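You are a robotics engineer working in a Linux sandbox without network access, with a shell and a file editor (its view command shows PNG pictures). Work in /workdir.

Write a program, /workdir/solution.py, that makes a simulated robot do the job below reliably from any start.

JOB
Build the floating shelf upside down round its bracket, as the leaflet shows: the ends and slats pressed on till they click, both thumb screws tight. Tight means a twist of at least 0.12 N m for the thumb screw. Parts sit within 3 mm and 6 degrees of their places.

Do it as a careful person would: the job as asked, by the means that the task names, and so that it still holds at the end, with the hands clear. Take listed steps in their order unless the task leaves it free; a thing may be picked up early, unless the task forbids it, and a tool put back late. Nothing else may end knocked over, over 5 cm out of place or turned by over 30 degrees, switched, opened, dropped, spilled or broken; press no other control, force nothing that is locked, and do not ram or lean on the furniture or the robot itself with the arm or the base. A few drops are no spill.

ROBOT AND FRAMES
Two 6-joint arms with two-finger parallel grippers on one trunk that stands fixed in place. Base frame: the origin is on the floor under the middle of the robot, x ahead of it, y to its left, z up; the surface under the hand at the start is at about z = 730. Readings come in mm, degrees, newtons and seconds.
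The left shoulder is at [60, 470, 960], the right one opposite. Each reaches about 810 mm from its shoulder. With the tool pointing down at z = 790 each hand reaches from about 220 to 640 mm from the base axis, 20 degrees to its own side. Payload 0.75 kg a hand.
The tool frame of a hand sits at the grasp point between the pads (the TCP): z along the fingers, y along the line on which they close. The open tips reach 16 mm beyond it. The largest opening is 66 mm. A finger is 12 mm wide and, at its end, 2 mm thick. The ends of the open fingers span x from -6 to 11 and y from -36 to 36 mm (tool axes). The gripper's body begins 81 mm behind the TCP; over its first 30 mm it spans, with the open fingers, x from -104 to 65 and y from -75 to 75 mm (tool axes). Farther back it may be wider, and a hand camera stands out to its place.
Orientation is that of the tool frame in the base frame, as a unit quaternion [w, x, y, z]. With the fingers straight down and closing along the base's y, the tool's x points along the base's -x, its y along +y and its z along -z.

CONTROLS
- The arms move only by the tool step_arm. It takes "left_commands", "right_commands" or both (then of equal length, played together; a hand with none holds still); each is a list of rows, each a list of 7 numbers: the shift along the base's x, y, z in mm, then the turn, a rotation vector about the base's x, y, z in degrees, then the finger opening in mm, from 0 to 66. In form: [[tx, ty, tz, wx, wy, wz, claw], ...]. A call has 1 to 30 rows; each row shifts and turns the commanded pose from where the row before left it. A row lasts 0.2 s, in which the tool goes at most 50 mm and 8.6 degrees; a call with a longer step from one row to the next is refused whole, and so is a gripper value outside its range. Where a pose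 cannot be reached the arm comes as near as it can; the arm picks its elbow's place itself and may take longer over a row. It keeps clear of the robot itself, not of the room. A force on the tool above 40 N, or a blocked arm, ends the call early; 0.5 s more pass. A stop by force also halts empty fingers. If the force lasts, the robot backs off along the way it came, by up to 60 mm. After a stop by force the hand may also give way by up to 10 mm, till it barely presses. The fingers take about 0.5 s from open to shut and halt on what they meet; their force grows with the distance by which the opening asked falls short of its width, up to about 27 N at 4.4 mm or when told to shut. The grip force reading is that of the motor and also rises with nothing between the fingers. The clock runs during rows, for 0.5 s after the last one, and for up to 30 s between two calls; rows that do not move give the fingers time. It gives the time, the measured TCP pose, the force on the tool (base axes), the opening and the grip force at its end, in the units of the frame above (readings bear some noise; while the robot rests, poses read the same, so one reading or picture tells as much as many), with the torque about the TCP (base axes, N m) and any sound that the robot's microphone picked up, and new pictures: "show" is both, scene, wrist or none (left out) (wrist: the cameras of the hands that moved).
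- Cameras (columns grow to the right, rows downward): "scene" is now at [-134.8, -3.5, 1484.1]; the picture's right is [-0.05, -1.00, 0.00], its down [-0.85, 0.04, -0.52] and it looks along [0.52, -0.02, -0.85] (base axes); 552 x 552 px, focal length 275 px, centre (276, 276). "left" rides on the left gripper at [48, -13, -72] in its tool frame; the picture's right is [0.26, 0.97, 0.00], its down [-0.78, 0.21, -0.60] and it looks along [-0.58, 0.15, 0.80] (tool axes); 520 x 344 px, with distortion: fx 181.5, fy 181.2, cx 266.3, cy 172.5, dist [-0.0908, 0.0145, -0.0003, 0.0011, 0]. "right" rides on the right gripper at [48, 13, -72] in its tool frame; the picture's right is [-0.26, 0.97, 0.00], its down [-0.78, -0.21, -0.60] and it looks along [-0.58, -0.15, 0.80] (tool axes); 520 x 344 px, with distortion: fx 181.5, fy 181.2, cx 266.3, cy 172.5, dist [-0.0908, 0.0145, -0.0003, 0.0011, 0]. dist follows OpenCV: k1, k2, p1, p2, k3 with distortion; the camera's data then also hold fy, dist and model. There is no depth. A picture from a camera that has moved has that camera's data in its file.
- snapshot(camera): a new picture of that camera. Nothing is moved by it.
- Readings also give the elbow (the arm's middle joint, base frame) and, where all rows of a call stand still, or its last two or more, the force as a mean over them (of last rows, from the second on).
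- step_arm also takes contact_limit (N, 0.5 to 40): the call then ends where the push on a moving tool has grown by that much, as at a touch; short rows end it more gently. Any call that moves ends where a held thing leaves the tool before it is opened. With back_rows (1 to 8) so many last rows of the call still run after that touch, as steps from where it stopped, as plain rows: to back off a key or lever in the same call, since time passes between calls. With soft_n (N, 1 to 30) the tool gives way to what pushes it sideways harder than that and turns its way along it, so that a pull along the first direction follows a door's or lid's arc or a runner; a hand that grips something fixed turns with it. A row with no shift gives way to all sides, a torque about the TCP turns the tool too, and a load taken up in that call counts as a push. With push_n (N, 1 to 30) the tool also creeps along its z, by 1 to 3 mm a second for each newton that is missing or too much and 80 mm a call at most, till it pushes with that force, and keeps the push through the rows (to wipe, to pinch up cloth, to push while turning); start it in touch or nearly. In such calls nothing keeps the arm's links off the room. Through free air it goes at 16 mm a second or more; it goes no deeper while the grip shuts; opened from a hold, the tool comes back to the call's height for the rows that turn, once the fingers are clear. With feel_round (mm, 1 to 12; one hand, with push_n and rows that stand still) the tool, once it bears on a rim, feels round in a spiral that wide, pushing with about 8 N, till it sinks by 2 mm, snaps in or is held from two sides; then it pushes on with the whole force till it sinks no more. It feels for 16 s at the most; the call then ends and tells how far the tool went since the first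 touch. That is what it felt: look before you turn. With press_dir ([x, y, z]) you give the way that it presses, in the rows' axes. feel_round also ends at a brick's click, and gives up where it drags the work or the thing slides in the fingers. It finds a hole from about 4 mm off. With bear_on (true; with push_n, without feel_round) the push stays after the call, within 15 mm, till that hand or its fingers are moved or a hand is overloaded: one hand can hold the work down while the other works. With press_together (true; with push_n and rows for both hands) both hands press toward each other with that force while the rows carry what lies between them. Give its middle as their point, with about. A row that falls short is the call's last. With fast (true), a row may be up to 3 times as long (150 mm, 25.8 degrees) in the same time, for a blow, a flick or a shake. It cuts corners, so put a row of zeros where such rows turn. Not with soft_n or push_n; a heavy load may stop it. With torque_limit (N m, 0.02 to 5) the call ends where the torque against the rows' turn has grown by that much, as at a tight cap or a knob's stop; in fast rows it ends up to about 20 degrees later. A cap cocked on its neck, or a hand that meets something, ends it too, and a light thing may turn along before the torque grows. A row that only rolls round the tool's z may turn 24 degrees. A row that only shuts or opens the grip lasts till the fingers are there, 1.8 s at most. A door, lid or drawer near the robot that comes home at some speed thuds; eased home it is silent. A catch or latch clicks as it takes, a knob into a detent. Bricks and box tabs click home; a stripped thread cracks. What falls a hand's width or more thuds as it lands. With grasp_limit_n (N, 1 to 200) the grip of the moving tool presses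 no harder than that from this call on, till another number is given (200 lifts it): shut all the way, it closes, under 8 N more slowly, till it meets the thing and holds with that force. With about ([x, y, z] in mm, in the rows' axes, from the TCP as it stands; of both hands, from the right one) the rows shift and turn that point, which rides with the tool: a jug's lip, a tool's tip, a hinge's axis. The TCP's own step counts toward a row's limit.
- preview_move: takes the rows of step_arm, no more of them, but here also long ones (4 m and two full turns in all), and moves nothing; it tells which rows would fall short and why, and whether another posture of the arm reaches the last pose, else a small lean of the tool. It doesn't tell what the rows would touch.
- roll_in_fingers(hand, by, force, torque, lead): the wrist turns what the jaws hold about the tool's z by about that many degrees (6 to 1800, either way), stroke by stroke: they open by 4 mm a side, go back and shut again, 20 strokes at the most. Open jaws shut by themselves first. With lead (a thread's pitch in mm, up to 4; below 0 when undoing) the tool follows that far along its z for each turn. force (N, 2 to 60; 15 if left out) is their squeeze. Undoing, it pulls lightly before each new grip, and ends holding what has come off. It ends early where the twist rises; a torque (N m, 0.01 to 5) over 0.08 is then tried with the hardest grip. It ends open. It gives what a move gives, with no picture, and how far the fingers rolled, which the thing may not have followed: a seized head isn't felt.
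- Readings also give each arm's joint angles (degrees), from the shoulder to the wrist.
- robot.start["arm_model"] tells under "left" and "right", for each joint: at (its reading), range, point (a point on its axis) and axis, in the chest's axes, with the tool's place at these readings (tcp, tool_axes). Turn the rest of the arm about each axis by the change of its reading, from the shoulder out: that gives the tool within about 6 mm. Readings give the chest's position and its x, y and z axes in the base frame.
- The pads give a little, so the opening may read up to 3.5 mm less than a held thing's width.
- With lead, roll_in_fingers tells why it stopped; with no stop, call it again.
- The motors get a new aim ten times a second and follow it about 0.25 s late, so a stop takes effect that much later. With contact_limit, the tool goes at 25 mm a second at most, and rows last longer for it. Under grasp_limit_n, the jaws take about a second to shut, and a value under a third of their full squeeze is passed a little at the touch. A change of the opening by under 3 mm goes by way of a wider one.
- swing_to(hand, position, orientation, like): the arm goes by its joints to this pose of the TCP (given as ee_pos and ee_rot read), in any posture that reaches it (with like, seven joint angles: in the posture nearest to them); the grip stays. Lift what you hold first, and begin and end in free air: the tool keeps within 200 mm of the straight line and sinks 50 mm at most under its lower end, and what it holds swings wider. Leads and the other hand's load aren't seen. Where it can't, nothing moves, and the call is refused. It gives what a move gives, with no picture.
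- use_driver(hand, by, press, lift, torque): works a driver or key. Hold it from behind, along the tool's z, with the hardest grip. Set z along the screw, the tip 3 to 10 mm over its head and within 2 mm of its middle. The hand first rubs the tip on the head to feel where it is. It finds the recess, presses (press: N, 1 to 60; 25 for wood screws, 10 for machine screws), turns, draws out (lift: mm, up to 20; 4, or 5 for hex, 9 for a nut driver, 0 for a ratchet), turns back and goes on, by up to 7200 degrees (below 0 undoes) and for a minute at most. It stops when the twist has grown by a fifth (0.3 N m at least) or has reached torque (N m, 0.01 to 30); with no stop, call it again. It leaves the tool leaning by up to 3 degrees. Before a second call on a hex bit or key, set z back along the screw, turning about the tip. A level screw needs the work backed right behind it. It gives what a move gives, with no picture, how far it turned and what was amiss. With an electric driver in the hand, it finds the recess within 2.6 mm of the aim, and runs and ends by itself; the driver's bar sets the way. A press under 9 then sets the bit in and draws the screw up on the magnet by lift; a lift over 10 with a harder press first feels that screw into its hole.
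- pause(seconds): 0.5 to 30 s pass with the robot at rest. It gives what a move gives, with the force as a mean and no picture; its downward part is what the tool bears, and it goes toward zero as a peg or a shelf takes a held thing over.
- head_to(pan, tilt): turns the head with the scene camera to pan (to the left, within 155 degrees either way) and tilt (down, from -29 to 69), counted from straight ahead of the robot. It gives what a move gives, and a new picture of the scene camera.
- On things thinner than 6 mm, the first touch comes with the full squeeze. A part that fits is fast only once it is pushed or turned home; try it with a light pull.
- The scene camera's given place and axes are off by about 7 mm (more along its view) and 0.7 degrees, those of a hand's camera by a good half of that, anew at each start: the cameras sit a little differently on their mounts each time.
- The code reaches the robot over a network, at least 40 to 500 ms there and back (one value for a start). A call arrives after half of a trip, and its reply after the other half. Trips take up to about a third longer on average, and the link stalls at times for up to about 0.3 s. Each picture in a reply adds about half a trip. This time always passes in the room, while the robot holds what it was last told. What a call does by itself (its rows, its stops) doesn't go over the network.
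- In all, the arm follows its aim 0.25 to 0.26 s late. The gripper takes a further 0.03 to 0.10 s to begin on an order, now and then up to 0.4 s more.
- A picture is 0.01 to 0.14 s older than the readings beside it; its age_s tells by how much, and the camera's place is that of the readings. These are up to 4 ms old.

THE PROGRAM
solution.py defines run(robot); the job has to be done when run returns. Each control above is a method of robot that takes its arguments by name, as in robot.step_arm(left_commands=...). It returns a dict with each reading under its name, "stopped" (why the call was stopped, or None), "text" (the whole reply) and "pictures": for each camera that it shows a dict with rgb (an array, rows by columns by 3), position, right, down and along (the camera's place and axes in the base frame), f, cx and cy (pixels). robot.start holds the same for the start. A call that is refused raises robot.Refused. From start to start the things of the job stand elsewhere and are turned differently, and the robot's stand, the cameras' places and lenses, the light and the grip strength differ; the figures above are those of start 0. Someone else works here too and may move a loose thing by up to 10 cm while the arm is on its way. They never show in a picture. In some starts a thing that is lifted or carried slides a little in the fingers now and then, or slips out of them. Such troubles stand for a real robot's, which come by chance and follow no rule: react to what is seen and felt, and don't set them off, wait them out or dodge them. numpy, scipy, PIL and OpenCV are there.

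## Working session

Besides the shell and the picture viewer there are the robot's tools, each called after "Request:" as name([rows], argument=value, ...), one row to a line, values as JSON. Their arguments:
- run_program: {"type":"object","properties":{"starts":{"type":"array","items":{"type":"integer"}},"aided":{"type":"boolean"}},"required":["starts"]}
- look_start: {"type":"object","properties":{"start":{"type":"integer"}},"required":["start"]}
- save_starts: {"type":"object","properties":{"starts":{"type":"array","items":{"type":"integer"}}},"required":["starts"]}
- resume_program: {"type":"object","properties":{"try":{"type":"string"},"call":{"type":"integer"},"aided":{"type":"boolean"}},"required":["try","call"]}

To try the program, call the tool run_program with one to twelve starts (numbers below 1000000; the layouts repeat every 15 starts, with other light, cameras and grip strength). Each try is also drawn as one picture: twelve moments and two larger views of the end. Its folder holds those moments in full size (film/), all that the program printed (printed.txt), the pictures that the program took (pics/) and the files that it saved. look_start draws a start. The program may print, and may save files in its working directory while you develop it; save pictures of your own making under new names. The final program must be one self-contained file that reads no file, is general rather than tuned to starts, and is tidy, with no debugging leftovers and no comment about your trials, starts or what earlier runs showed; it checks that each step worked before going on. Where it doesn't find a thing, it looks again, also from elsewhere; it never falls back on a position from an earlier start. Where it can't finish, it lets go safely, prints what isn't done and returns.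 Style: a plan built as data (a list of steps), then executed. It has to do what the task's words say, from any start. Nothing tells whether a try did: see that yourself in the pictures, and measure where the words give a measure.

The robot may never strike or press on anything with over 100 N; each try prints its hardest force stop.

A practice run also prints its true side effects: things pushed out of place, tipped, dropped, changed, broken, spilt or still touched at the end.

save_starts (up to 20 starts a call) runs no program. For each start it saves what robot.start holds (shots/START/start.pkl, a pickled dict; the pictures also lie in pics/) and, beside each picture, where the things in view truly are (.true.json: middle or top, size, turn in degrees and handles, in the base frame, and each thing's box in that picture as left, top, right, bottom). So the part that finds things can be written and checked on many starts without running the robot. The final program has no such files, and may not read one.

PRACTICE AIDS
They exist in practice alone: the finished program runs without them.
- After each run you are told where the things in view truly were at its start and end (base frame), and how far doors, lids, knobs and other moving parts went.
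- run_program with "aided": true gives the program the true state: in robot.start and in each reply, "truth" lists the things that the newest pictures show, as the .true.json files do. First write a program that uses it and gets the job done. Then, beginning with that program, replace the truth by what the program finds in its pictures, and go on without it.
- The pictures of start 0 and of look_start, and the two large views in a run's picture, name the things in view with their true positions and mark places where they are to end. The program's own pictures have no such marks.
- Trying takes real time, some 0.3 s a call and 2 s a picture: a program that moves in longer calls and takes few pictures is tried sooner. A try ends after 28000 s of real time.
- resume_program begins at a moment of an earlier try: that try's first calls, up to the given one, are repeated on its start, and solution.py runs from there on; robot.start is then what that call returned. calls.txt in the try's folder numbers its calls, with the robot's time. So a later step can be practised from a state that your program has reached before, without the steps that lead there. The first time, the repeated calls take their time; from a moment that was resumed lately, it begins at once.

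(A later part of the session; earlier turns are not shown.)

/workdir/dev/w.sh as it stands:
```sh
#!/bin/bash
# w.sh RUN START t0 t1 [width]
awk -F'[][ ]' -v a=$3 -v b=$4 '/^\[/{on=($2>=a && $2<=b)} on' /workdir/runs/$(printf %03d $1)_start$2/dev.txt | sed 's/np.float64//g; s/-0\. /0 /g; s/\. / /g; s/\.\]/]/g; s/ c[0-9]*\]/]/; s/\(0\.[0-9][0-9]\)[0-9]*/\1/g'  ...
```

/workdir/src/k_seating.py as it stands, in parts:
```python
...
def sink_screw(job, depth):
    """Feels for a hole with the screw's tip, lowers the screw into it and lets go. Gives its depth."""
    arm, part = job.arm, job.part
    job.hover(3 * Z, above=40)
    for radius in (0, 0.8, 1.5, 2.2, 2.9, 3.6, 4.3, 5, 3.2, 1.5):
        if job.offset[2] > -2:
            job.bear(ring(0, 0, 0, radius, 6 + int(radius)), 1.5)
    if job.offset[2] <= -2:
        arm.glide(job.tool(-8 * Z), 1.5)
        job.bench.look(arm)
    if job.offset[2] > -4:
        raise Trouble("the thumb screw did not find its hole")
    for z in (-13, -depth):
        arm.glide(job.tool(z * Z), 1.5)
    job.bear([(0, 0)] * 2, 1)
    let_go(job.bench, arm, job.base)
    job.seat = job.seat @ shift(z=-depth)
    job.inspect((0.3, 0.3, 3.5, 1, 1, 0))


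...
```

```bash
cd /workdir; f() { dev/w.sh "$@" 250 | sed 's/ P[0-9.]*\/[0-9]* B[0-9.]*\/[0-9]*//; s/thumb screw/ts/g; s/panel:[^t]*t0.0\/0//; s/ 0\.[0-9]s / /' | cut -c1-170; }; f 41 44 903 960; echo; f 41 44 1130 1190;  echo; f 41 32 1172 1235; echo; f 41 38 1630 1670
```

```text
[903]  look 182 r [0.1 -0.2 -0.2 0 0 -0.1] 
[903]  look 183 r [0 -0.1 0 0 0 -0] 
[903] STEP put the right ts in
[903] LEG ts 6.05 left Stop [5 -1 37 -158 21 70] [412.49 -166.72 787] 117.92
[911]  look 184 l [0 -0.1 -0.4 0 0 0] ts:0.69/23[-0.3 -0.8 -1.1 1.1 -0.4 -1.4] E[11 -9.7 0.4] t2.0/0
[914]  look 185 l [0.2 0.5 0.2 -0.1 0 -0.2] ts:0.67/36[-0.4 0.7 -0.1 0 0 -0] E[10.6 -10.3 0.4] t2.0/0
[916]  look 186 l [0.2 -0.1 0.2 -0.1 -0.1 -0.1] ts:0.68/38[-0.4 -0.1 0.1 0.1 0 -0] E[10.9 -10.6 0.5] t2.1/0
[920] at ts [-1.29 -0.34 -0.22 -0.12 0.04 0.43]
[926] TROUBLE put the right ts in the fingers missed the ts 
[937] STEP put the right ts in
[937] LEG ts 6.19 left Stop [-5 1 37 17 131 -8] [410.71 -167.4 787] -63.37
[940]  look 187 l [0.2 -0.2 -0.1 0 0.1 0.1] ts:0.79/22[0.3 0.2 0 1.4 -0.5 -0.1] E[11 -10.1 0.6] t1.8/0
[944]  look 188 l [0.5 0.2 0 -0.1 -0.1 -0.2] ts:0.58/49[-0.7 0.3 0.3 0 -0.1 0] E[10.9 -9.3 0.8] t1.9/0
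[946]  look 189 l [0.5 0 -0.2 -0.1 0 -0] ts:0.60/48[-1.2 0.5 0.1 -0.1 -0.1 -0] E[10.7 -8 0.9] t2.0/0
[950] at ts [0.95 0.15 -0.1 -0.12 -0.06 0.12]
[955] TROUBLE put the right ts in the fingers missed the ts 

[1130] STEP put the left ts in
[1130] LEG ts 1.93 left Stop [-1 0 38 -169 45 22] [418.48 48.22 787] 117.84
[1139]  look 220 l [0.6 -0.4 0.1 0.1 0 0.1] ts:0.65/24[1.2 1.1 0.1 -1.1 0.5 1.1] E[8.1 -10.1 0.6] t1.6/0
[1142]  look 221 l [0.1 -0.5 0.1 0 0 -0] ts:0.68/33[-0.3 -0.3 0 0.1 0.1 -0] E[8.5 -10.2 0.7] t1.7/0
[1144]  look 222 l [-0.1 -0.1 0 0 0 -0] ts:0.64/42[-0.4 -0.5 0.1 0.1 0 -0] E[9.1 -10.3 0.7] t1.7/0
[1148] at ts [-0.63 0.62 -0.79 -0.43 -0.04 0.14]
[1154] TROUBLE put the left ts in the fingers missed the ts 
[1166] STEP put the left ts in
[1166] LEG ts 2.19 left Stop [1 0 38 43 160 -6] [419.51 48.04 787] -2.46
[1169]  look 223 l [0.4 -0.4 0.1 0 0 0.1] ts:0.69/27[0.1 -0.1 0.1 -1.4 0.1 0.4] E[8.8 -10.3 0.9] t1.6/0
[1173]  look 224 l [0.6 0 -0.3 0 0 0] ts:0.60/38[-1.3 -0.3 0 -0.1 -0.2 0.1] E[9.7 -11.3 0.9] t1.5/0
[1175]  look 225 l [0.3 -0.2 0.1 0.1 0 -0.1] ts:0.66/41[-0.1 -0.1 0.1 0 -0.2 -0] E[9.8 -11.5 1] t1.3/0
[1179] at ts [0 -0.21 -0.62 0.23 0.2 0.3]
[1182]  look 226 l [0.2 -0.2 -0.5 0 0 0.1] ts:0.70/39[2.2 -0.9 -0.1 -1.7 -3.4 0.1] E[8.9 -10 -0.5] t3.3/1
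[1187]  look 227 l [0.5 -1 0 0.1 0 0.2]  ts:0.71/38[0.2 -0.3 0.1 -0.1 0 -0] E[4.7 -7.3 0.4] t0.2/3
[1189]  look 228 l [0.1 -0.6 0.1 0.1 0 0.1] ts:0.78/37[0.1 -0.1 -0.1 0.1 0 -0] E[3.9 -7.5 0.2] t0.2/3

[1172]  look 177 r [-0.1 -0.1 -0.6 0 0 -0.1] 
[1172]  look 178 r [-0.1 0 -0.3 0 -0.1 -0] 
[1172] STEP put the right ts in
[1172] LEG ts 6.97 left Stop [-5 1 37 17 131 -8] [450.39 -128.61 787] -29.27
[1181]  look 179 l [0 1 -0.3 -0.1 0 0.1] ts:0.70/28[-0.8 0.9 0.2 1.7 -0.5 -0.2] E[-3.5 7.1 1.3] t1.9/0
[1185]  look 180 l [1.4 0.8 -0.9 0.1 0.1 -0.2] ts:0.82/41[0.4 0.2 0.2 0 0 -0.1] E[-3.2 6.8 1.5] t1.9/0
[1188]  look 181 l [0.5 0.7 0.2 0 0 -0] ts:0.85/44[-0.4 0.3 -0.1 0 -0.1 0] E[-3.1 7.3 1.4] t1.9/0
[1193] at ts [0.05 -0.39 1.28 0.31 -0.12 -0.1]
[1201] TROUBLE put the right ts in the fingers missed the ts 
[1215] STEP put the right ts in
[1215] LEG ts 7.06 left Stop [1 -5 39 -113 87 50] [449.58 -128.2 787] -150.02
[1222]  look 182 l [0.7 1 0.3 0 0.1 0] ts:0.74/27[0 0.4 -0.3 1.1 0 -0.1] E[-4 7.4 1.1] t2.9/0
[1226]  look 183 l [0.3 0.3 0 0 0.1 0.2] ts:0.63/44[0.2 0 0.1 0.1 0 -0] E[-3.9 7.2 1.2] t3.0/0
[1228]  look 184 l [0.3 -0.1 0.3 0 0.1 0.1] ts:0.62/46[0.3 -0.7 -0.1 0.1 0 -0] E[-4.3 6.5 1.1] t3.1/0
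[1233] at ts [-0.52 1.23 -0.04 -0.05 -0.22 0.07]

[1630]  look 234 r [0 -0.3 -0.3 0 0 -0.1] 
[1630]  look 235 r [-0.1 -0.2 -0.2 0 -0.1 -0] 
[1630] STEP put the right ts in
[1630] LEG ts 9.91 left Stop [1 3 40 120 92 -41] [472.55 -85.56 773] 30.13
[1644]  look 236 l [0.9 -0.9 0.9 -0.2 -0.1 0.1] ts:0.63/19[-0.6 1.2 0.9 0 0 -0.6] E[16.6 -13.3 -2.3] t1.0/0
[1651]  look 237 l [-0.3 0.6 -1.1 0 0 0] ts:0.91/26[-1.3 -1.8 0.3 0.1 -0.1 -0.1] E[16.4 -15.6 -2] t1.0/0
[1654]  look 238 l [0.1 -0.1 -0.1 -0.1 0 -0] ts:0.77/29[-0.1 -0.9 0.2 0 0 -0] E[16.7 -16.4 -1.8] t0.9/0
[1660] at ts [-0.13 -0.22 -0.03 0.13 0.14 -0.12]
[1668] TROUBLE put the right ts in the fingers missed the ts 
```

```bash
cd /workdir; wc -l src/*; ls dev; ls runs | tail -20; df -h . | tail -1
```

```text
   115 src/a_math.py
   126 src/b_shapes.py
    40 src/c_parts.py
   245 src/d_vision.py
    61 src/e_kinematics.py
   191 src/f_arm.py
   172 src/g_scene.py
   319 src/h_planning.py
   262 src/i1_finding.py
   136 src/i2_looking.py
   219 src/j_handling.py
   375 src/k_seating.py
   171 src/m_plan.py
  2432 total
base0.py
br.py
build.py
common.py
det.py
det2.py
dry.py
ed.py
fing0.py
fing1.py
fing2.py
geo0.py
geo1.py
geo2.py
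geo3.py
hooks.py
id0.py
id1.py
k_a.pkl
k_b.pkl
kin0.py
kin1.py
kin2.py
kin3.py
lay.py
lib.py
mon.sh
mont.py
mounts.pkl
ov0.py
p004.pkl
q.py
show0.py
st.py
step.sh
sum.py
t.py
w.sh
x1.py
x10.py
x11.py
x12.py
x13.py
x14.py
x15.py
x16.py
x17.py
x18.py
x19.py
x2.py
x20.py
x21.py
x22.py
x23.py
x3.py
x4.py
x5.py
x6.py
x7.py
x8.py
x9.py
zs.py
038_start9
039_start0
040_start18
040_start19
040_start20
040_start22
040_start23
040_start29
041_start32
041_start35
041_start36
041_start37
041_start38
041_start39
041_start40
041_start41
041_start42
041_start43
041_start44
041_start46
/dev/vda        252G  6.3G   75G   8% /
```

```bash
cd /workdir; cat src/a_* src/b_* src/c_*
```

```text
"""Builds the floating shelf upside down round its bracket.

Lengths are in mm and angles in degrees. A pose is a 4 x 4 matrix. Things are found by
fitting edge models to the pictures, and the same fits correct the arms' readings.
"""
import collections
import copy
import functools
import itertools
import re

import cv2
import numpy as np
from scipy.linalg import block_diag
from scipy.spatial import ConvexHull
from scipy.spatial.transform import Rotation

# ---------------------------------------------------------------- poses

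X, Y, Z = np.eye(3)


def pose(rotation=None, place=(0, 0, 0)):
    result = np.eye(4)
    result[:3, 3] = place
    if rotation is not None:
        result[:3, :3] = rotation
    return result


def shift(x=0.0, y=0.0, z=0.0):
    return pose(None, (x, y, z))


def rotation_of(vector):
    """The rotation matrix of a rotation vector."""
    x, y, z = np.radians(vector)
    angle = np.sqrt(x * x + y * y + z * z) + 1e-12
    k = np.array([[0, -z, y], [z, 0, -x], [-y, x, 0]]) / angle
    return np.eye(3) + np.sin(angle) * k + (1 - np.cos(angle)) * k @ k


def vector_of(matrix):
    return Rotation.from_matrix(matrix[:3, :3]).as_rotvec(degrees=True)


def turn(axis, angle):
    return pose(rotation_of(axis * angle))


def inverse(a):
    return pose(a[:3, :3].T, -a[:3, :3].T @ a[:3, 3])


def carry(a, points):
    return np.asarray(points, float) @ a[:3, :3].T + a[:3, 3]


def twist(step):
    return pose(rotation_of(step[3:]), step[:3])


def gap(a, b):
    """The shift and turn, in a's own axes, that lead from pose a to pose b."""
    step = inverse(a) @ b
    return np.r_[step[:3, 3], vector_of(step)]


def moved(a, step):
    """Pose a shifted along the base's axes."""
    return pose(None, step) @ a


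def norm(v):
    return np.linalg.norm(v, axis=-1)


def unit(v):
    return v / (norm(v)[..., None] + 1e-12)


def heading(a):
    return np.degrees(np.arctan2(a[1, 0], a[0, 0]))


def tilt(a):
    """The angle between a pose's z axis and the vertical."""
    return np.degrees(np.arccos(a[..., 2, 2].clip(-1, 1)))


def between(a, b, share):
    """The pose at that share of the straight way from a to b."""
    return a @ twist(gap(a, b) * share)


def squared(matrix):
    """The rotation nearest to a matrix."""
    u, _, v = np.linalg.svd(matrix)
    return u @ v


class Link:
    """A pose that a fit may change. A chain of links places a thing or a camera."""

    def __init__(self, value):
        self.value = np.array(value, float)


def end_of(chain):
    result = np.eye(4)
    for link in chain:
        result = result @ link.value
    return result


# ---------------------------------------------------------------- shapes

EDGE_STEP = 2.0


def corners(box):
    return np.array(list(itertools.product(box[0:2], box[2:4], box[4:6])), float)


def ring(x, y, z, radius, count=16):
    angles = np.arange(count) * 2 * np.pi / count
    return np.c_[x + radius * np.cos(angles), y + radius * np.sin(angles), np.full(count, z)]


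def outline(points):
    return list(zip(points, np.roll(points, -1, 0)))


def carve(boxes, cuts):
    """The edges and the filled cells of a union of boxes less some other boxes."""
    every = np.array(list(boxes) + list(cuts), float)
    ticks = [np.unique(every[:, 2 * k:2 * k + 2]) for k in range(3)]
    middles = np.stack(np.meshgrid(*[(t[1:] + t[:-1]) / 2 for t in ticks], indexing="ij"), -1)
    inside = [((middles > box[::2]) & (middles < box[1::2])).all(-1) for box in every]
    filled = np.any(inside[:len(boxes)], 0) & ~np.any(inside[len(boxes):], 0)
    edges = []
    for k in range(3):
        u, v = [axis for axis in range(3) if axis != k]
        cells = np.pad(np.moveaxis(filled, k, 2), 1).astype(int)
        creased = (cells[1:, 1:] + cells[:-1, 1:] + cells[1:, :-1] + cells[:-1, :-1]) % 2
        changes = np.diff(creased, axis=2)
        for (i, j, first), (_, _, last) in zip(np.argwhere(changes > 0), np.argwhere(changes < 0)):
            ends = np.zeros((2, 3))
            ends[:, u], ends[:, v], ends[:, k] = ticks[u][i], ticks[v][j], ticks[k][[first, last]]
            edges.append(ends)
    solids, left = [], filled.copy()
    while left.any():
        low = np.argwhere(left)[0]
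        high = low + 1
        for k in range(3):
            while high[k] < filled.shape[k]:
                wider = high + np.eye(3, dtype=int)[k]
                if not filled[tuple(map(slice, low, wider))].all():
                    break
                high = wider
        left[tuple(map(slice, low, high))] = False
        solids.append([ticks[k][i] for k in range(3) for i in (low[k], high[k])])
    return edges, solids


class Shape:
    """Edges to look for, and convex solids that hide edges and stand in the way.

    Boxes and cuts are (x0, x1, y0, y1, z0, z1), pins (x, y, radius, z0, z1), holes
    (x, y, z, radius), lines pairs of points and hulls lists of points.
    """

    def __init__(self, boxes=(), cuts=(), pins=(), holes=(), lines=(), hulls=()):
        edges, cells = carve(boxes, cuts) if boxes else ([], [])
        edges += list(lines)
        hulls = [np.array(hull, float) for hull in hulls] + [corners(cell) for cell in cells]
        for x, y, radius, low, high in pins:
            hulls.append(np.r_[ring(x, y, low, radius), ring(x, y, high, radius)])
            edges += outline(ring(x, y, low, radius)) + outline(ring(x, y, high, radius))
        for hole in holes:
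            edges += outline(ring(*hole, 12))
        self.pins, self.edges, self.hulls = pins, np.array(edges, float).reshape(-1, 2, 3), hulls
        self.points, self.steps, self.owners = self.sample(self.edges)
        self.corners = np.concatenate(hulls)
        self.low, self.high = self.corners.min(0), self.corners.max(0)
        faces = [np.unique(ConvexHull(hull).equations.round(6), axis=0) for hull in hulls]
        most = max(map(len, faces))
        self.planes = np.array([np.resize(face, (most, 4)) for face in faces], np.float32)

    def surround(self, margin):
        """A box that leaves a margin round the shape."""
        return Shape([np.c_[self.low - margin, self.high + margin].ravel()])

    @staticmethod
    def sample(edges):
        spans = edges[:, 1] - edges[:, 0]
        counts = np.maximum(1, np.round(norm(spans) / EDGE_STEP)).astype(int)
        which = np.repeat(np.arange(len(edges)), counts)
        place = np.arange(counts.sum()) - np.repeat(np.cumsum(counts) - counts, counts) + 0.5
        steps = (spans / counts[:, None])[which]
        return edges[which, 0] + steps * place[:, None], steps, which

    def marks(self, eye):
        """Points on the edges and on the pins' outlines as seen from eye, their steps and their edges."""
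        if not self.pins:
            return self.points, self.steps, self.owners
        sides = []
        for x, y, radius, low, high in self.pins:
            away = eye[:2] - (x, y)
            spread = np.arccos(min(1.0, radius / (norm(away) + 1e-9)))
            for angle in np.arctan2(away[1], away[0]) + np.array([spread, -spread]):
                u, v = x + radius * np.cos(angle), y + radius * np.sin(angle)
                sides.append([(u, v, low), (u, v, high)])
        points, steps, owners = self.sample(np.array(sides))
        return np.r_[self.points, points], np.r_[self.steps, steps], np.r_[self.owners, owners + len(self.edges)]

    def hides(self, eye, points, grow=-0.1):
        """Whether the shape lies between the eye and each of the points."""
        rays = points - eye + 1e-9
        first, second = (self.low - 2 - eye) / rays, (self.high + 2 - eye) / rays
        result = (np.minimum(first, second).max(1).clip(0) < np.maximum(first, second).min(1).clip(None, 1))
        if result.any():
            normals = self.planes[..., :3]
            start = normals @ eye.astype(np.float32) + self.planes[..., 3] - grow
            rate = np.tensordot(rays[result].astype(np.float32), normals, (1, 2))
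            crossing = -start / np.where(rate == 0, 1e-9, rate)
            enter = np.where(rate < 0, crossing, 0).max(2).clip(0)
            leave = np.where(rate >= 0, crossing, 1).min(2).clip(None, 1)
            result[result] = (enter < leave).any(1)
        return result

    def clearance(self, points):
        """A lower bound of each point's distance from the shape, below zero inside it."""
        result = np.maximum(self.low - points, points - self.high).max(1)
        near = result < 25
        if near.any():
            heights = np.tensordot(points[near].astype(np.float32), self.planes[..., :3], (1, 2))
            result[near] = (heights + self.planes[..., 3]).max(2).min(1)
        return result


# ---------------------------------------------------------------- the parts
# Each part's origin is the middle of its foot, with x along its length and z up. The panel,
# the bracket and the board have y along their length and x away from the robot.

TABLE_Z, BOARD_Z = 730.0, 739.0
BLOCK_DEPTH, THREAD_START, THREAD_END = 20.0, 14.0, 20.0
GROOVES, DOWELS, ARMS = (-60, 0, 60), (-163, 163), (-110, 110)

FITTINGS = [(128, 160, 265, 385, 0, 24), (-82, -72, -130, 130, 0, 8.5), (-115, -105, -388, -198, 0, 12),
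            (105, 115, -388, -198, 0, 12)]
BLOCK_HOLES = [(144, y, 24) for y in (295, 355)]
BOARD, STOCKED = (Shape([(-175, 175, -400, 400, -9, 0), *FITTINGS, *slats], holes=[(*at, 3.5) for at in BLOCK_HOLES])
                  for slats in ([], [(-170, 170, y - 27.5, y + 27.5, 12, 18) for y in (-248, -338)]))
PANEL = Shape([(-60, 60, -170, 170, 0, 10), (52, 60, -170, 170, 10, 48)],
              [(-52.4, 44.4, y - 6.35, y + 6.35, 5, 11) for y in GROOVES],
              pins=[(x, y, 3, 10, 16) for x in (-39, 31) for y in DOWELS])
RIB = Shape([(-48, 48, -6, 6, 0, 37)], [(-6.5, 6.5, -7, 7, 21, 38)])
SPAR = Shape([(-150, 150, -6, 6, 0, 32)], [(x - 6.6, x + 6.6, -7, 7, -1, 17.7) for x in GROOVES]
             + [(x - 8.4, x + 8.4, -7, 7, 8.2, 25) for x in ARMS])
END = Shape([(-55.6, 55.6, -7, 7, 0, 32)], pins=[(x, 0, 3, 32, 36.5) for x in (-28, 28)])
BRACKET = Shape([(-50, -46, -152, 152, 0, 31)] + [(-46, 50, y - 7.5, y + 7.5, 8.5, 23.5) for y in ARMS],
                holes=[(-23.5, y, 23.5, 4.2) for y in ARMS])
SLAT = Shape([(-170, 170, -27.5, 27.5, 0, 6)], holes=[(x, 0, 6, 3.3) for x in DOWELS])
DRILLED = Shape([(-170, 170, -27.5, 27.5, 0, 6)],
                holes=[(x, 0, 6, 3.3) for x in DOWELS] + [(x, 0, 6, r) for x in ARMS for r in (3, 6.5)])
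SCREW = Shape(pins=[(0, 0, 2.5, 0, 20), (0, 0, 11.2, 20, 31)])
KIT = [("panel", PANEL, 1), ("rib", RIB, 3), ("spar", SPAR, 1), ("end", END, 2), ("bracket", BRACKET, 1),
       ("plain slat", SLAT, 1), ("drilled slat", DRILLED, 1), ("thumb screw", SCREW, 2)]

# A finger's own axes are the tool's x, the tool's z, and outward from its pad.
FINGER = Shape(
    lines=[((-1.25, 16.35, 0), (-23.57, -45.66, 6.22)), ((-1.25, 16.0, 0.07), (8.3, 16.38, 0)),
           ((8.38, 16.64, 1.87), (17.84, -29.73, 22.06))],
    hulls=[[(-1.2, 16, 0.1), (8.2, 16, 0.1), (-1.2, 16, 1.8), (8.2, 16, 1.8), (-26, -53, 7), (-26, -53, 16),
            (15, -38, 5.5), (20, -42, 26), (-12, -57, 27), (15, -57, 7)],
           np.r_[ring(21, -50, 7, 7.5, 8), ring(21, -50, 26, 7.5, 8)], corners((-16, 19.5, -82, -56, 7, 27))])


def finger_pose(side, opening):
    return pose(np.array([[1, 0, 0], [0, 0, side], [0, 1, 0]]), (0, side * opening / 2, 0))
```

```bash
cd /workdir; cat src/d_* src/e_*
```

```text
# ---------------------------------------------------------------- fitting edge models to pictures

MARK_SPACING = 4.0
EDGE_WORTH = 24.0


class Body:
    """A shape at the end of a chain of links."""

    def __init__(self, shape, chain, grow=-0.1):
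        self.shape, self.chain, self.grow = shape, tuple(chain), grow

    @property
    def pose(self):
        return end_of(self.chain)


class View:
    """A picture, the chain of links that places its camera, and the bodies that it may show."""

    def __init__(self, picture, chain, bodies, fingers=()):
        self.rgb, self.chain, self.fingers = picture["rgb"], tuple(chain), list(fingers)
        self.bodies = [*bodies, *fingers]
        self.focal = np.array([picture["f"], picture.get("fy", picture["f"])])
        self.centre = np.array([picture["cx"], picture["cy"]]) - 0.5
        self.dist = np.array(picture.get("dist", np.zeros(5)), float)
        self.size = np.array(self.rgb.shape[1::-1])
        self._slopes = None

    @property
    def pose(self):
        return end_of(self.chain)

    @property
    def slopes(self):
        """Colour gradients along x and y, and the brightness against which they count."""
        if self._slopes is None:
            image = cv2.GaussianBlur(self.rgb.astype(np.float32), (0, 0), 0.6)
            scale = 1 / (cv2.GaussianBlur(image.mean(2), (0, 0), 3) + 40)
            self._slopes = (cv2.Scharr(image, -1, 1, 0) / 32, cv2.Scharr(image, -1, 0, 1) / 32, scale)
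        return self._slopes

    def project(self, local):
        """The pixels of points given in the camera's frame."""
        depth = np.maximum(local[..., 2], 1.0)
        x, y = local[..., 0] / depth, local[..., 1] / depth
        k1, k2, p1, p2, k3 = self.dist
        r2 = np.minimum(x * x + y * y, 6)
        gain = 1 + r2 * (k1 + r2 * (k2 + r2 * k3))
        return np.stack([x * gain + 2 * p1 * x * y + p2 * (r2 + 2 * x * x),
                         y * gain + p1 * (r2 + 2 * y * y) + 2 * p2 * x * y], -1) * self.focal + self.centre

    def pixels(self, points):
        return self.project(carry(inverse(self.pose), points))

    def rays(self, pixels):
        """The directions, in the base frame, in which these pixels look."""
        matrix = np.array([[self.focal[0], 0, self.centre[0]], [0, self.focal[1], self.centre[1]], [0, 0, 1]])
        flat = cv2.undistortPoints(np.array(pixels, float).reshape(-1, 1, 2), matrix, self.dist)[:, 0]
        return unit(np.c_[flat, np.ones(len(flat))]) @ self.pose[:3, :3].T

    def sees(self, points, own=None, border=3):
        """Whether each point is in the picture with no body in front of it."""
        camera = self.pose
        local = carry(inverse(camera), points)
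        pixels = self.project(local)
        seen = (local[:, 2] > 12) & (pixels > border).all(1) & (pixels < self.size - 1 - border).all(1)
        for body in self.bodies:
            if seen.any():
                back = inverse(body.pose)
                grow = -0.1 if body is own else body.grow
                seen[seen] = ~body.shape.hides(carry(back, camera[:3, 3]), carry(back, points[seen]), grow)
        return seen

    def profiles(self, pixels, normals, reach):
        """How strongly an edge runs across each normal, at each pixel's distance along it."""
        along_x, along_y, scale = self.slopes
        offsets = np.arange(-reach, reach + 1, dtype=np.float32)
        line = (pixels[:, None] + normals[:, None] * offsets[:, None]).astype(np.float32)
        tangent = (normals[:, None, ::-1] * (-1, 1)).astype(np.float32)
        grids = [line + tangent * side for side in (-1.5, 0, 1.5)]
        gx = sum(cv2.remap(along_x, grid, None, cv2.INTER_LINEAR) for grid in grids) / 3
        gy = sum(cv2.remap(along_y, grid, None, cv2.INTER_LINEAR) for grid in grids) / 3
        nx, ny = normals[:, None, :1], normals[:, None, 1:]
        across, along = norm(gx * nx + gy * ny), norm(gy * nx - gx * ny)
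        return np.maximum(across - 0.7 * along, 0), cv2.remap(scale, line, None, cv2.INTER_LINEAR)


class Marks:
    """The points on a body's edges that a view should show, and the edges found near them."""

    def __init__(self, view, body, reach, spacing=MARK_SPACING):
        self.view, self.body = view, body
        place, camera = body.pose, view.pose
        points, steps, owners = body.shape.marks(carry(inverse(place), camera[:3, 3]))
        relative = inverse(camera) @ place
        ends = [view.project(carry(relative, points + steps * side)) for side in (-0.5, 0.5)]
        run = ends[1] - ends[0]
        keep = np.diff(np.floor(np.cumsum(np.minimum(norm(run), spacing)) / spacing + 1e-6), prepend=0) > 0
        keep[keep] = view.sees(carry(place, points[keep]), body)
        self.points, self.count, self.reach = points[keep], int(keep.sum()), reach
        if not self.count:
            return
        # The marks of one edge err together, so a long edge counts for little more than a short one.
        self.weights = 1 / (1 + np.bincount(owners[keep])[owners[keep]] * spacing / EDGE_WORTH)
        self.pixels = view.project(carry(relative, self.points))
        self.normals = unit(run[keep][:, ::-1] * (-1, 1))
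        power, scale = view.profiles(self.pixels, self.normals, reach + 1)
        before, middle, after = power[:, :-2], power[:, 1:-1], power[:, 2:]
        peak = (middle > before) & (middle >= after)
        self.offsets = np.arange(-reach, reach + 1) + peak * (after - before) / (
            2 * np.maximum(2 * middle - before - after, 1e-6))
        contrast = (middle * scale[:, 1:-1]) ** 2
        self.strength = peak * contrast / (contrast + 0.045 ** 2)

    def linearise(self, columns):
        """Each mark's shift along its normal so far, and its rate for each free link."""
        camera = self.view.pose
        world = carry(self.body.pose, self.points)
        local = carry(inverse(camera), world)
        here = self.view.project(local)
        slope = np.stack([((self.view.project(local + 0.01 * axis) - here) * self.normals).sum(1)
                          for axis in (X, Y, Z)], 1) * 100 @ camera[:3, :3].T
        rates = np.zeros((self.count, 6 * len(columns)))
        for chain, sign in ((self.body.chain, 1), (self.view.chain, -1)):
            frame = np.eye(4)
            for link in chain:
                frame = frame @ link.value
                if link in columns:
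                    pull = slope @ frame[:3, :3]
                    lever = np.radians(np.cross(carry(inverse(frame), world), pull))
                    rates[:, 6 * columns[link]:6 * columns[link] + 6] += sign * np.c_[pull, lever]
        return ((here - self.pixels) * self.normals).sum(1), rates

    def match(self, position, blur):
        """The miss to the likeliest edge for each mark, and the trust in it."""
        misses = self.offsets - position[:, None]
        weights = self.strength * np.exp(-0.5 * (misses / blur) ** 2)
        rows, best = np.arange(self.count), weights.argmax(1)
        return misses[rows, best], weights[rows, best] / (weights.sum(1) + 0.3)


def gather(views, bodies, reach, spacing=MARK_SPACING):
    found = [Marks(view, body, reach, spacing) for view in views for body in view.bodies
             if bodies is None or body in bodies]
    return [marks for marks in found if marks.count]


def agreement(views, body):
    """The share of a body's visible edge marks that lie on edges, and their number."""
    found = gather(views, [body], 2)
    hits = sum((marks.strength * np.exp(-0.5 * (marks.offsets / 1.2) ** 4)).max(1) @ marks.weights for marks in found)
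    return hits / (sum(marks.weights.sum() for marks in found) + 1e-9), sum(marks.count for marks in found)


def as_matrix(spread):
    """A spread is six standard deviations, or a matrix whose columns are the likely steps."""
    spread = np.array(spread, float)
    return spread if spread.ndim == 2 else np.diag(spread)[:, spread > 0]


def seen_from(frame, spread):
    """A spread that is given in the axes of a frame, in those of the frame's parent."""
    axes = frame[:3, :3]
    lever = np.radians(np.cross(frame[:3, 3], axes.T).T)
    return np.block([[axes, lever], [np.zeros((3, 3)), axes]]) @ as_matrix(spread)


class Fit:
    """Moves the links of spreads (link: its spread) to where the bodies' edges fit the views."""

    def __init__(self, views, bodies, spreads):
        self.views, self.bodies = views, bodies
        self.columns = {link: k for k, link in enumerate(spreads)}
        self.priors = {link: link.value for link in spreads}
        self.scale = block_diag(*map(as_matrix, spreads.values()))
        self.guess = np.zeros(self.scale.shape[1])
        self.covariance = np.eye(len(self.guess))

    def adopt(self, guess):
        self.guess = guess
        for link, step in zip(self.columns, (self.scale @ guess).reshape(-1, 6)):
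            link.value = self.priors[link] @ twist(step)

    def undo(self):
        self.adopt(np.zeros(len(self.guess)))

    def doubt(self, link):
        """The covariance that is left for a link."""
        scale = self.scale[6 * self.columns[link]:][:6]
        return scale @ self.covariance @ scale.T

    def seek(self, links=None, bodies=None, rounds=7, tries=1200):
        """A random search that narrows down from round to round, for some links by some bodies."""
        bodies = bodies or self.bodies
        found = gather(self.views, bodies, 1, 6)
        if not found:
            return self
        chosen = np.repeat([link in (links or self.columns) for link in self.columns], 6)
        chosen = np.eye(len(self.guess))[:, self.scale[chosen].any(0)]
        rates = np.concatenate([marks.linearise(self.columns)[1] for marks in found]) @ self.scale @ chosen
        reach = int(np.clip(3 * np.percentile(norm(rates), 80), 4, 45))
        peaks = np.zeros((len(rates), 4 * reach + 5), np.float32)
        row = 0
        for marks in gather(self.views, bodies, reach, 6):
            cells = np.round(2 * (marks.offsets + reach + 1)).astype(int)
            np.add.at(peaks, (row + np.arange(marks.count)[:, None], cells), marks.strength)
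            row += marks.count
        keep = np.unique(np.linspace(0, len(rates) - 1, 500).astype(int))
        rates, peaks = rates[keep].astype(np.float32), peaks[keep]
        weights = np.concatenate([marks.weights for marks in found]).astype(np.float32)
        total, weights = weights.sum(), weights[keep] / weights[keep].sum()
        starts, free = np.arange(len(peaks)) * peaks.shape[1], chosen.shape[1]
        random = np.random.default_rng(0)
        guesses = np.r_[np.zeros((1, free)), random.normal(size=(3 * tries, free)) * 1.2]
        for blur in np.geomspace(max(reach / 9, 1.2), 0.9, rounds):
            kernel = cv2.getGaussianKernel(2 * int(6 * blur) + 1, 2 * blur).astype(np.float32)
            field = cv2.filter2D(peaks, -1, kernel.T / kernel.max(), borderType=cv2.BORDER_CONSTANT)
            field = field / (1 + 0.5 * field)
            field -= 0.6 * cv2.blur(field, (int(16 * blur) | 1, 1))
            cells = (2 * (guesses.astype(np.float32) @ rates.T + reach + 1) + 0.5).astype(int)
            scores = field.ravel()[cells.clip(0, peaks.shape[1] - 1) + starts] @ weights
            elite = guesses[np.argsort(((guesses + self.guess @ chosen) ** 2).sum(1) / (3 * total) - scores)[:tries // 20]]
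            spread = np.linalg.inv(rates.T * weights @ rates / (0.6 * blur) ** 2 + 4 * np.eye(free))
            steps = random.normal(size=(tries, free)) @ np.linalg.cholesky(spread).T
            guesses = np.r_[elite, elite[(random.random(tries) ** 2 * len(elite)).astype(int)] + steps]
        self.adopt(self.guess + chosen @ elite[0])
        return self

    def refine(self, blurs=(1.3, 0.8)):
        """Least squares on the edges nearest the marks."""
        for blur in blurs:
            found = gather(self.views, self.bodies, int(2.5 * blur + 1.5))
            for _ in range(3):
                normal, pull = np.eye(len(self.guess)), -self.guess
                for marks in found:
                    position, rates = marks.linearise(self.columns)
                    rates = rates @ self.scale
                    miss, trust = marks.match(position, blur)
                    trust = 2 * trust * marks.weights / max(blur, 0.8) ** 2
                    normal += rates.T @ (rates * trust[:, None])
                    pull += rates.T @ (miss * trust)
                self.adopt(self.guess + np.linalg.solve(normal, pull))
        self.covariance = np.linalg.inv(normal)
        return self
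# ---------------------------------------------------------------- the arms' geometry

SIDES = {"left": 1, "right": -1}
UPPER_ARM, FOREARM, HAND = np.array([59.7, 0, 300.0]), 300.0, 199.7
EASY_LOW, EASY_HIGH = np.array([-120, -60, 33, -150, 14, -165]), np.array([120, 66, 160, 150, 119, 165])
DOWN = pose(np.diag([-1.0, 1, -1]))


def shoulder(hand):
    return np.array([60.0, 470.0 * SIDES[hand], 960.0])


def skeleton(hand, joints):
    """A point on each joint's axis, those axes, and the tool's pose."""
    axes, frames, frame = [], [], np.eye(3)
    for axis, angle in zip((Z, Y, Y, Z, Y, Z), joints):
        frame = frame @ rotation_of(axis * angle)
        axes.append(frame @ axis)
        frames.append(frame)
    base = shoulder(hand)
    elbow = base + frames[1] @ UPPER_ARM
    wrist = elbow + frames[2][:, 2] * FOREARM
    return np.array([base, base, elbow, wrist, wrist, wrist]), np.array(axes), pose(frame, wrist + frame[:, 2] * HAND)


def forward(hand, joints):
    return skeleton(hand, joints)[2]


def solve(hand, tool, near=None):
    """The joint angles for a tool pose or a stack of them, NaN where it is out of reach.

    With near, they are in the posture that is nearest to those angles.
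    """
    wrist = tool[..., :3, 3] - tool[..., :3, 2] * HAND - shoulder(hand)
    span, upper = norm(wrist), norm(UPPER_ARM)
    span = np.where((span > 50) & (span < upper + FOREARM), span, np.nan)
    waist = np.arctan2(wrist[..., 1], wrist[..., 0])
    slope = np.arctan2(norm(wrist[..., :2]), wrist[..., 2])
    first = slope - np.arccos((upper ** 2 + span ** 2 - FOREARM ** 2) / (2 * upper * span))
    second = slope + np.arccos((FOREARM ** 2 + span ** 2 - upper ** 2) / (2 * FOREARM * span))
    first = first - np.arctan2(UPPER_ARM[0], UPPER_ARM[2])
    across = np.stack([-np.sin(waist), np.cos(waist), 0 * waist], -1)
    along = np.stack([np.sin(second) * np.cos(waist), np.sin(second) * np.sin(waist), np.cos(second)], -1)
    rest = np.stack([np.cross(across, along), across, along], -2) @ tool[..., :3, :3]
    joints = np.degrees(np.stack([waist, first, second - first, np.arctan2(rest[..., 1, 2], rest[..., 0, 2]),
                                  np.arccos(rest[..., 2, 2].clip(-1, 1)),
                                  np.arctan2(rest[..., 2, 1], -rest[..., 2, 0])], -1))
    if near is None:
        return joints
    both = np.array([joints, joints * (1, 1, 1, 1, -1, 1) + (0, 0, 0, 180, 0, 180)])
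    both = near + (both - near + 180) % 360 - 180
    return both[norm(both - near).argmin()]


def jacobian(hand, joints):
    """The tool's shift and turn, along the base's axes, for one degree of each joint."""
    points, axes, tool = skeleton(hand, joints)
    return np.r_[np.radians(np.cross(axes, tool[:3, 3] - points)).T, axes.T]
```

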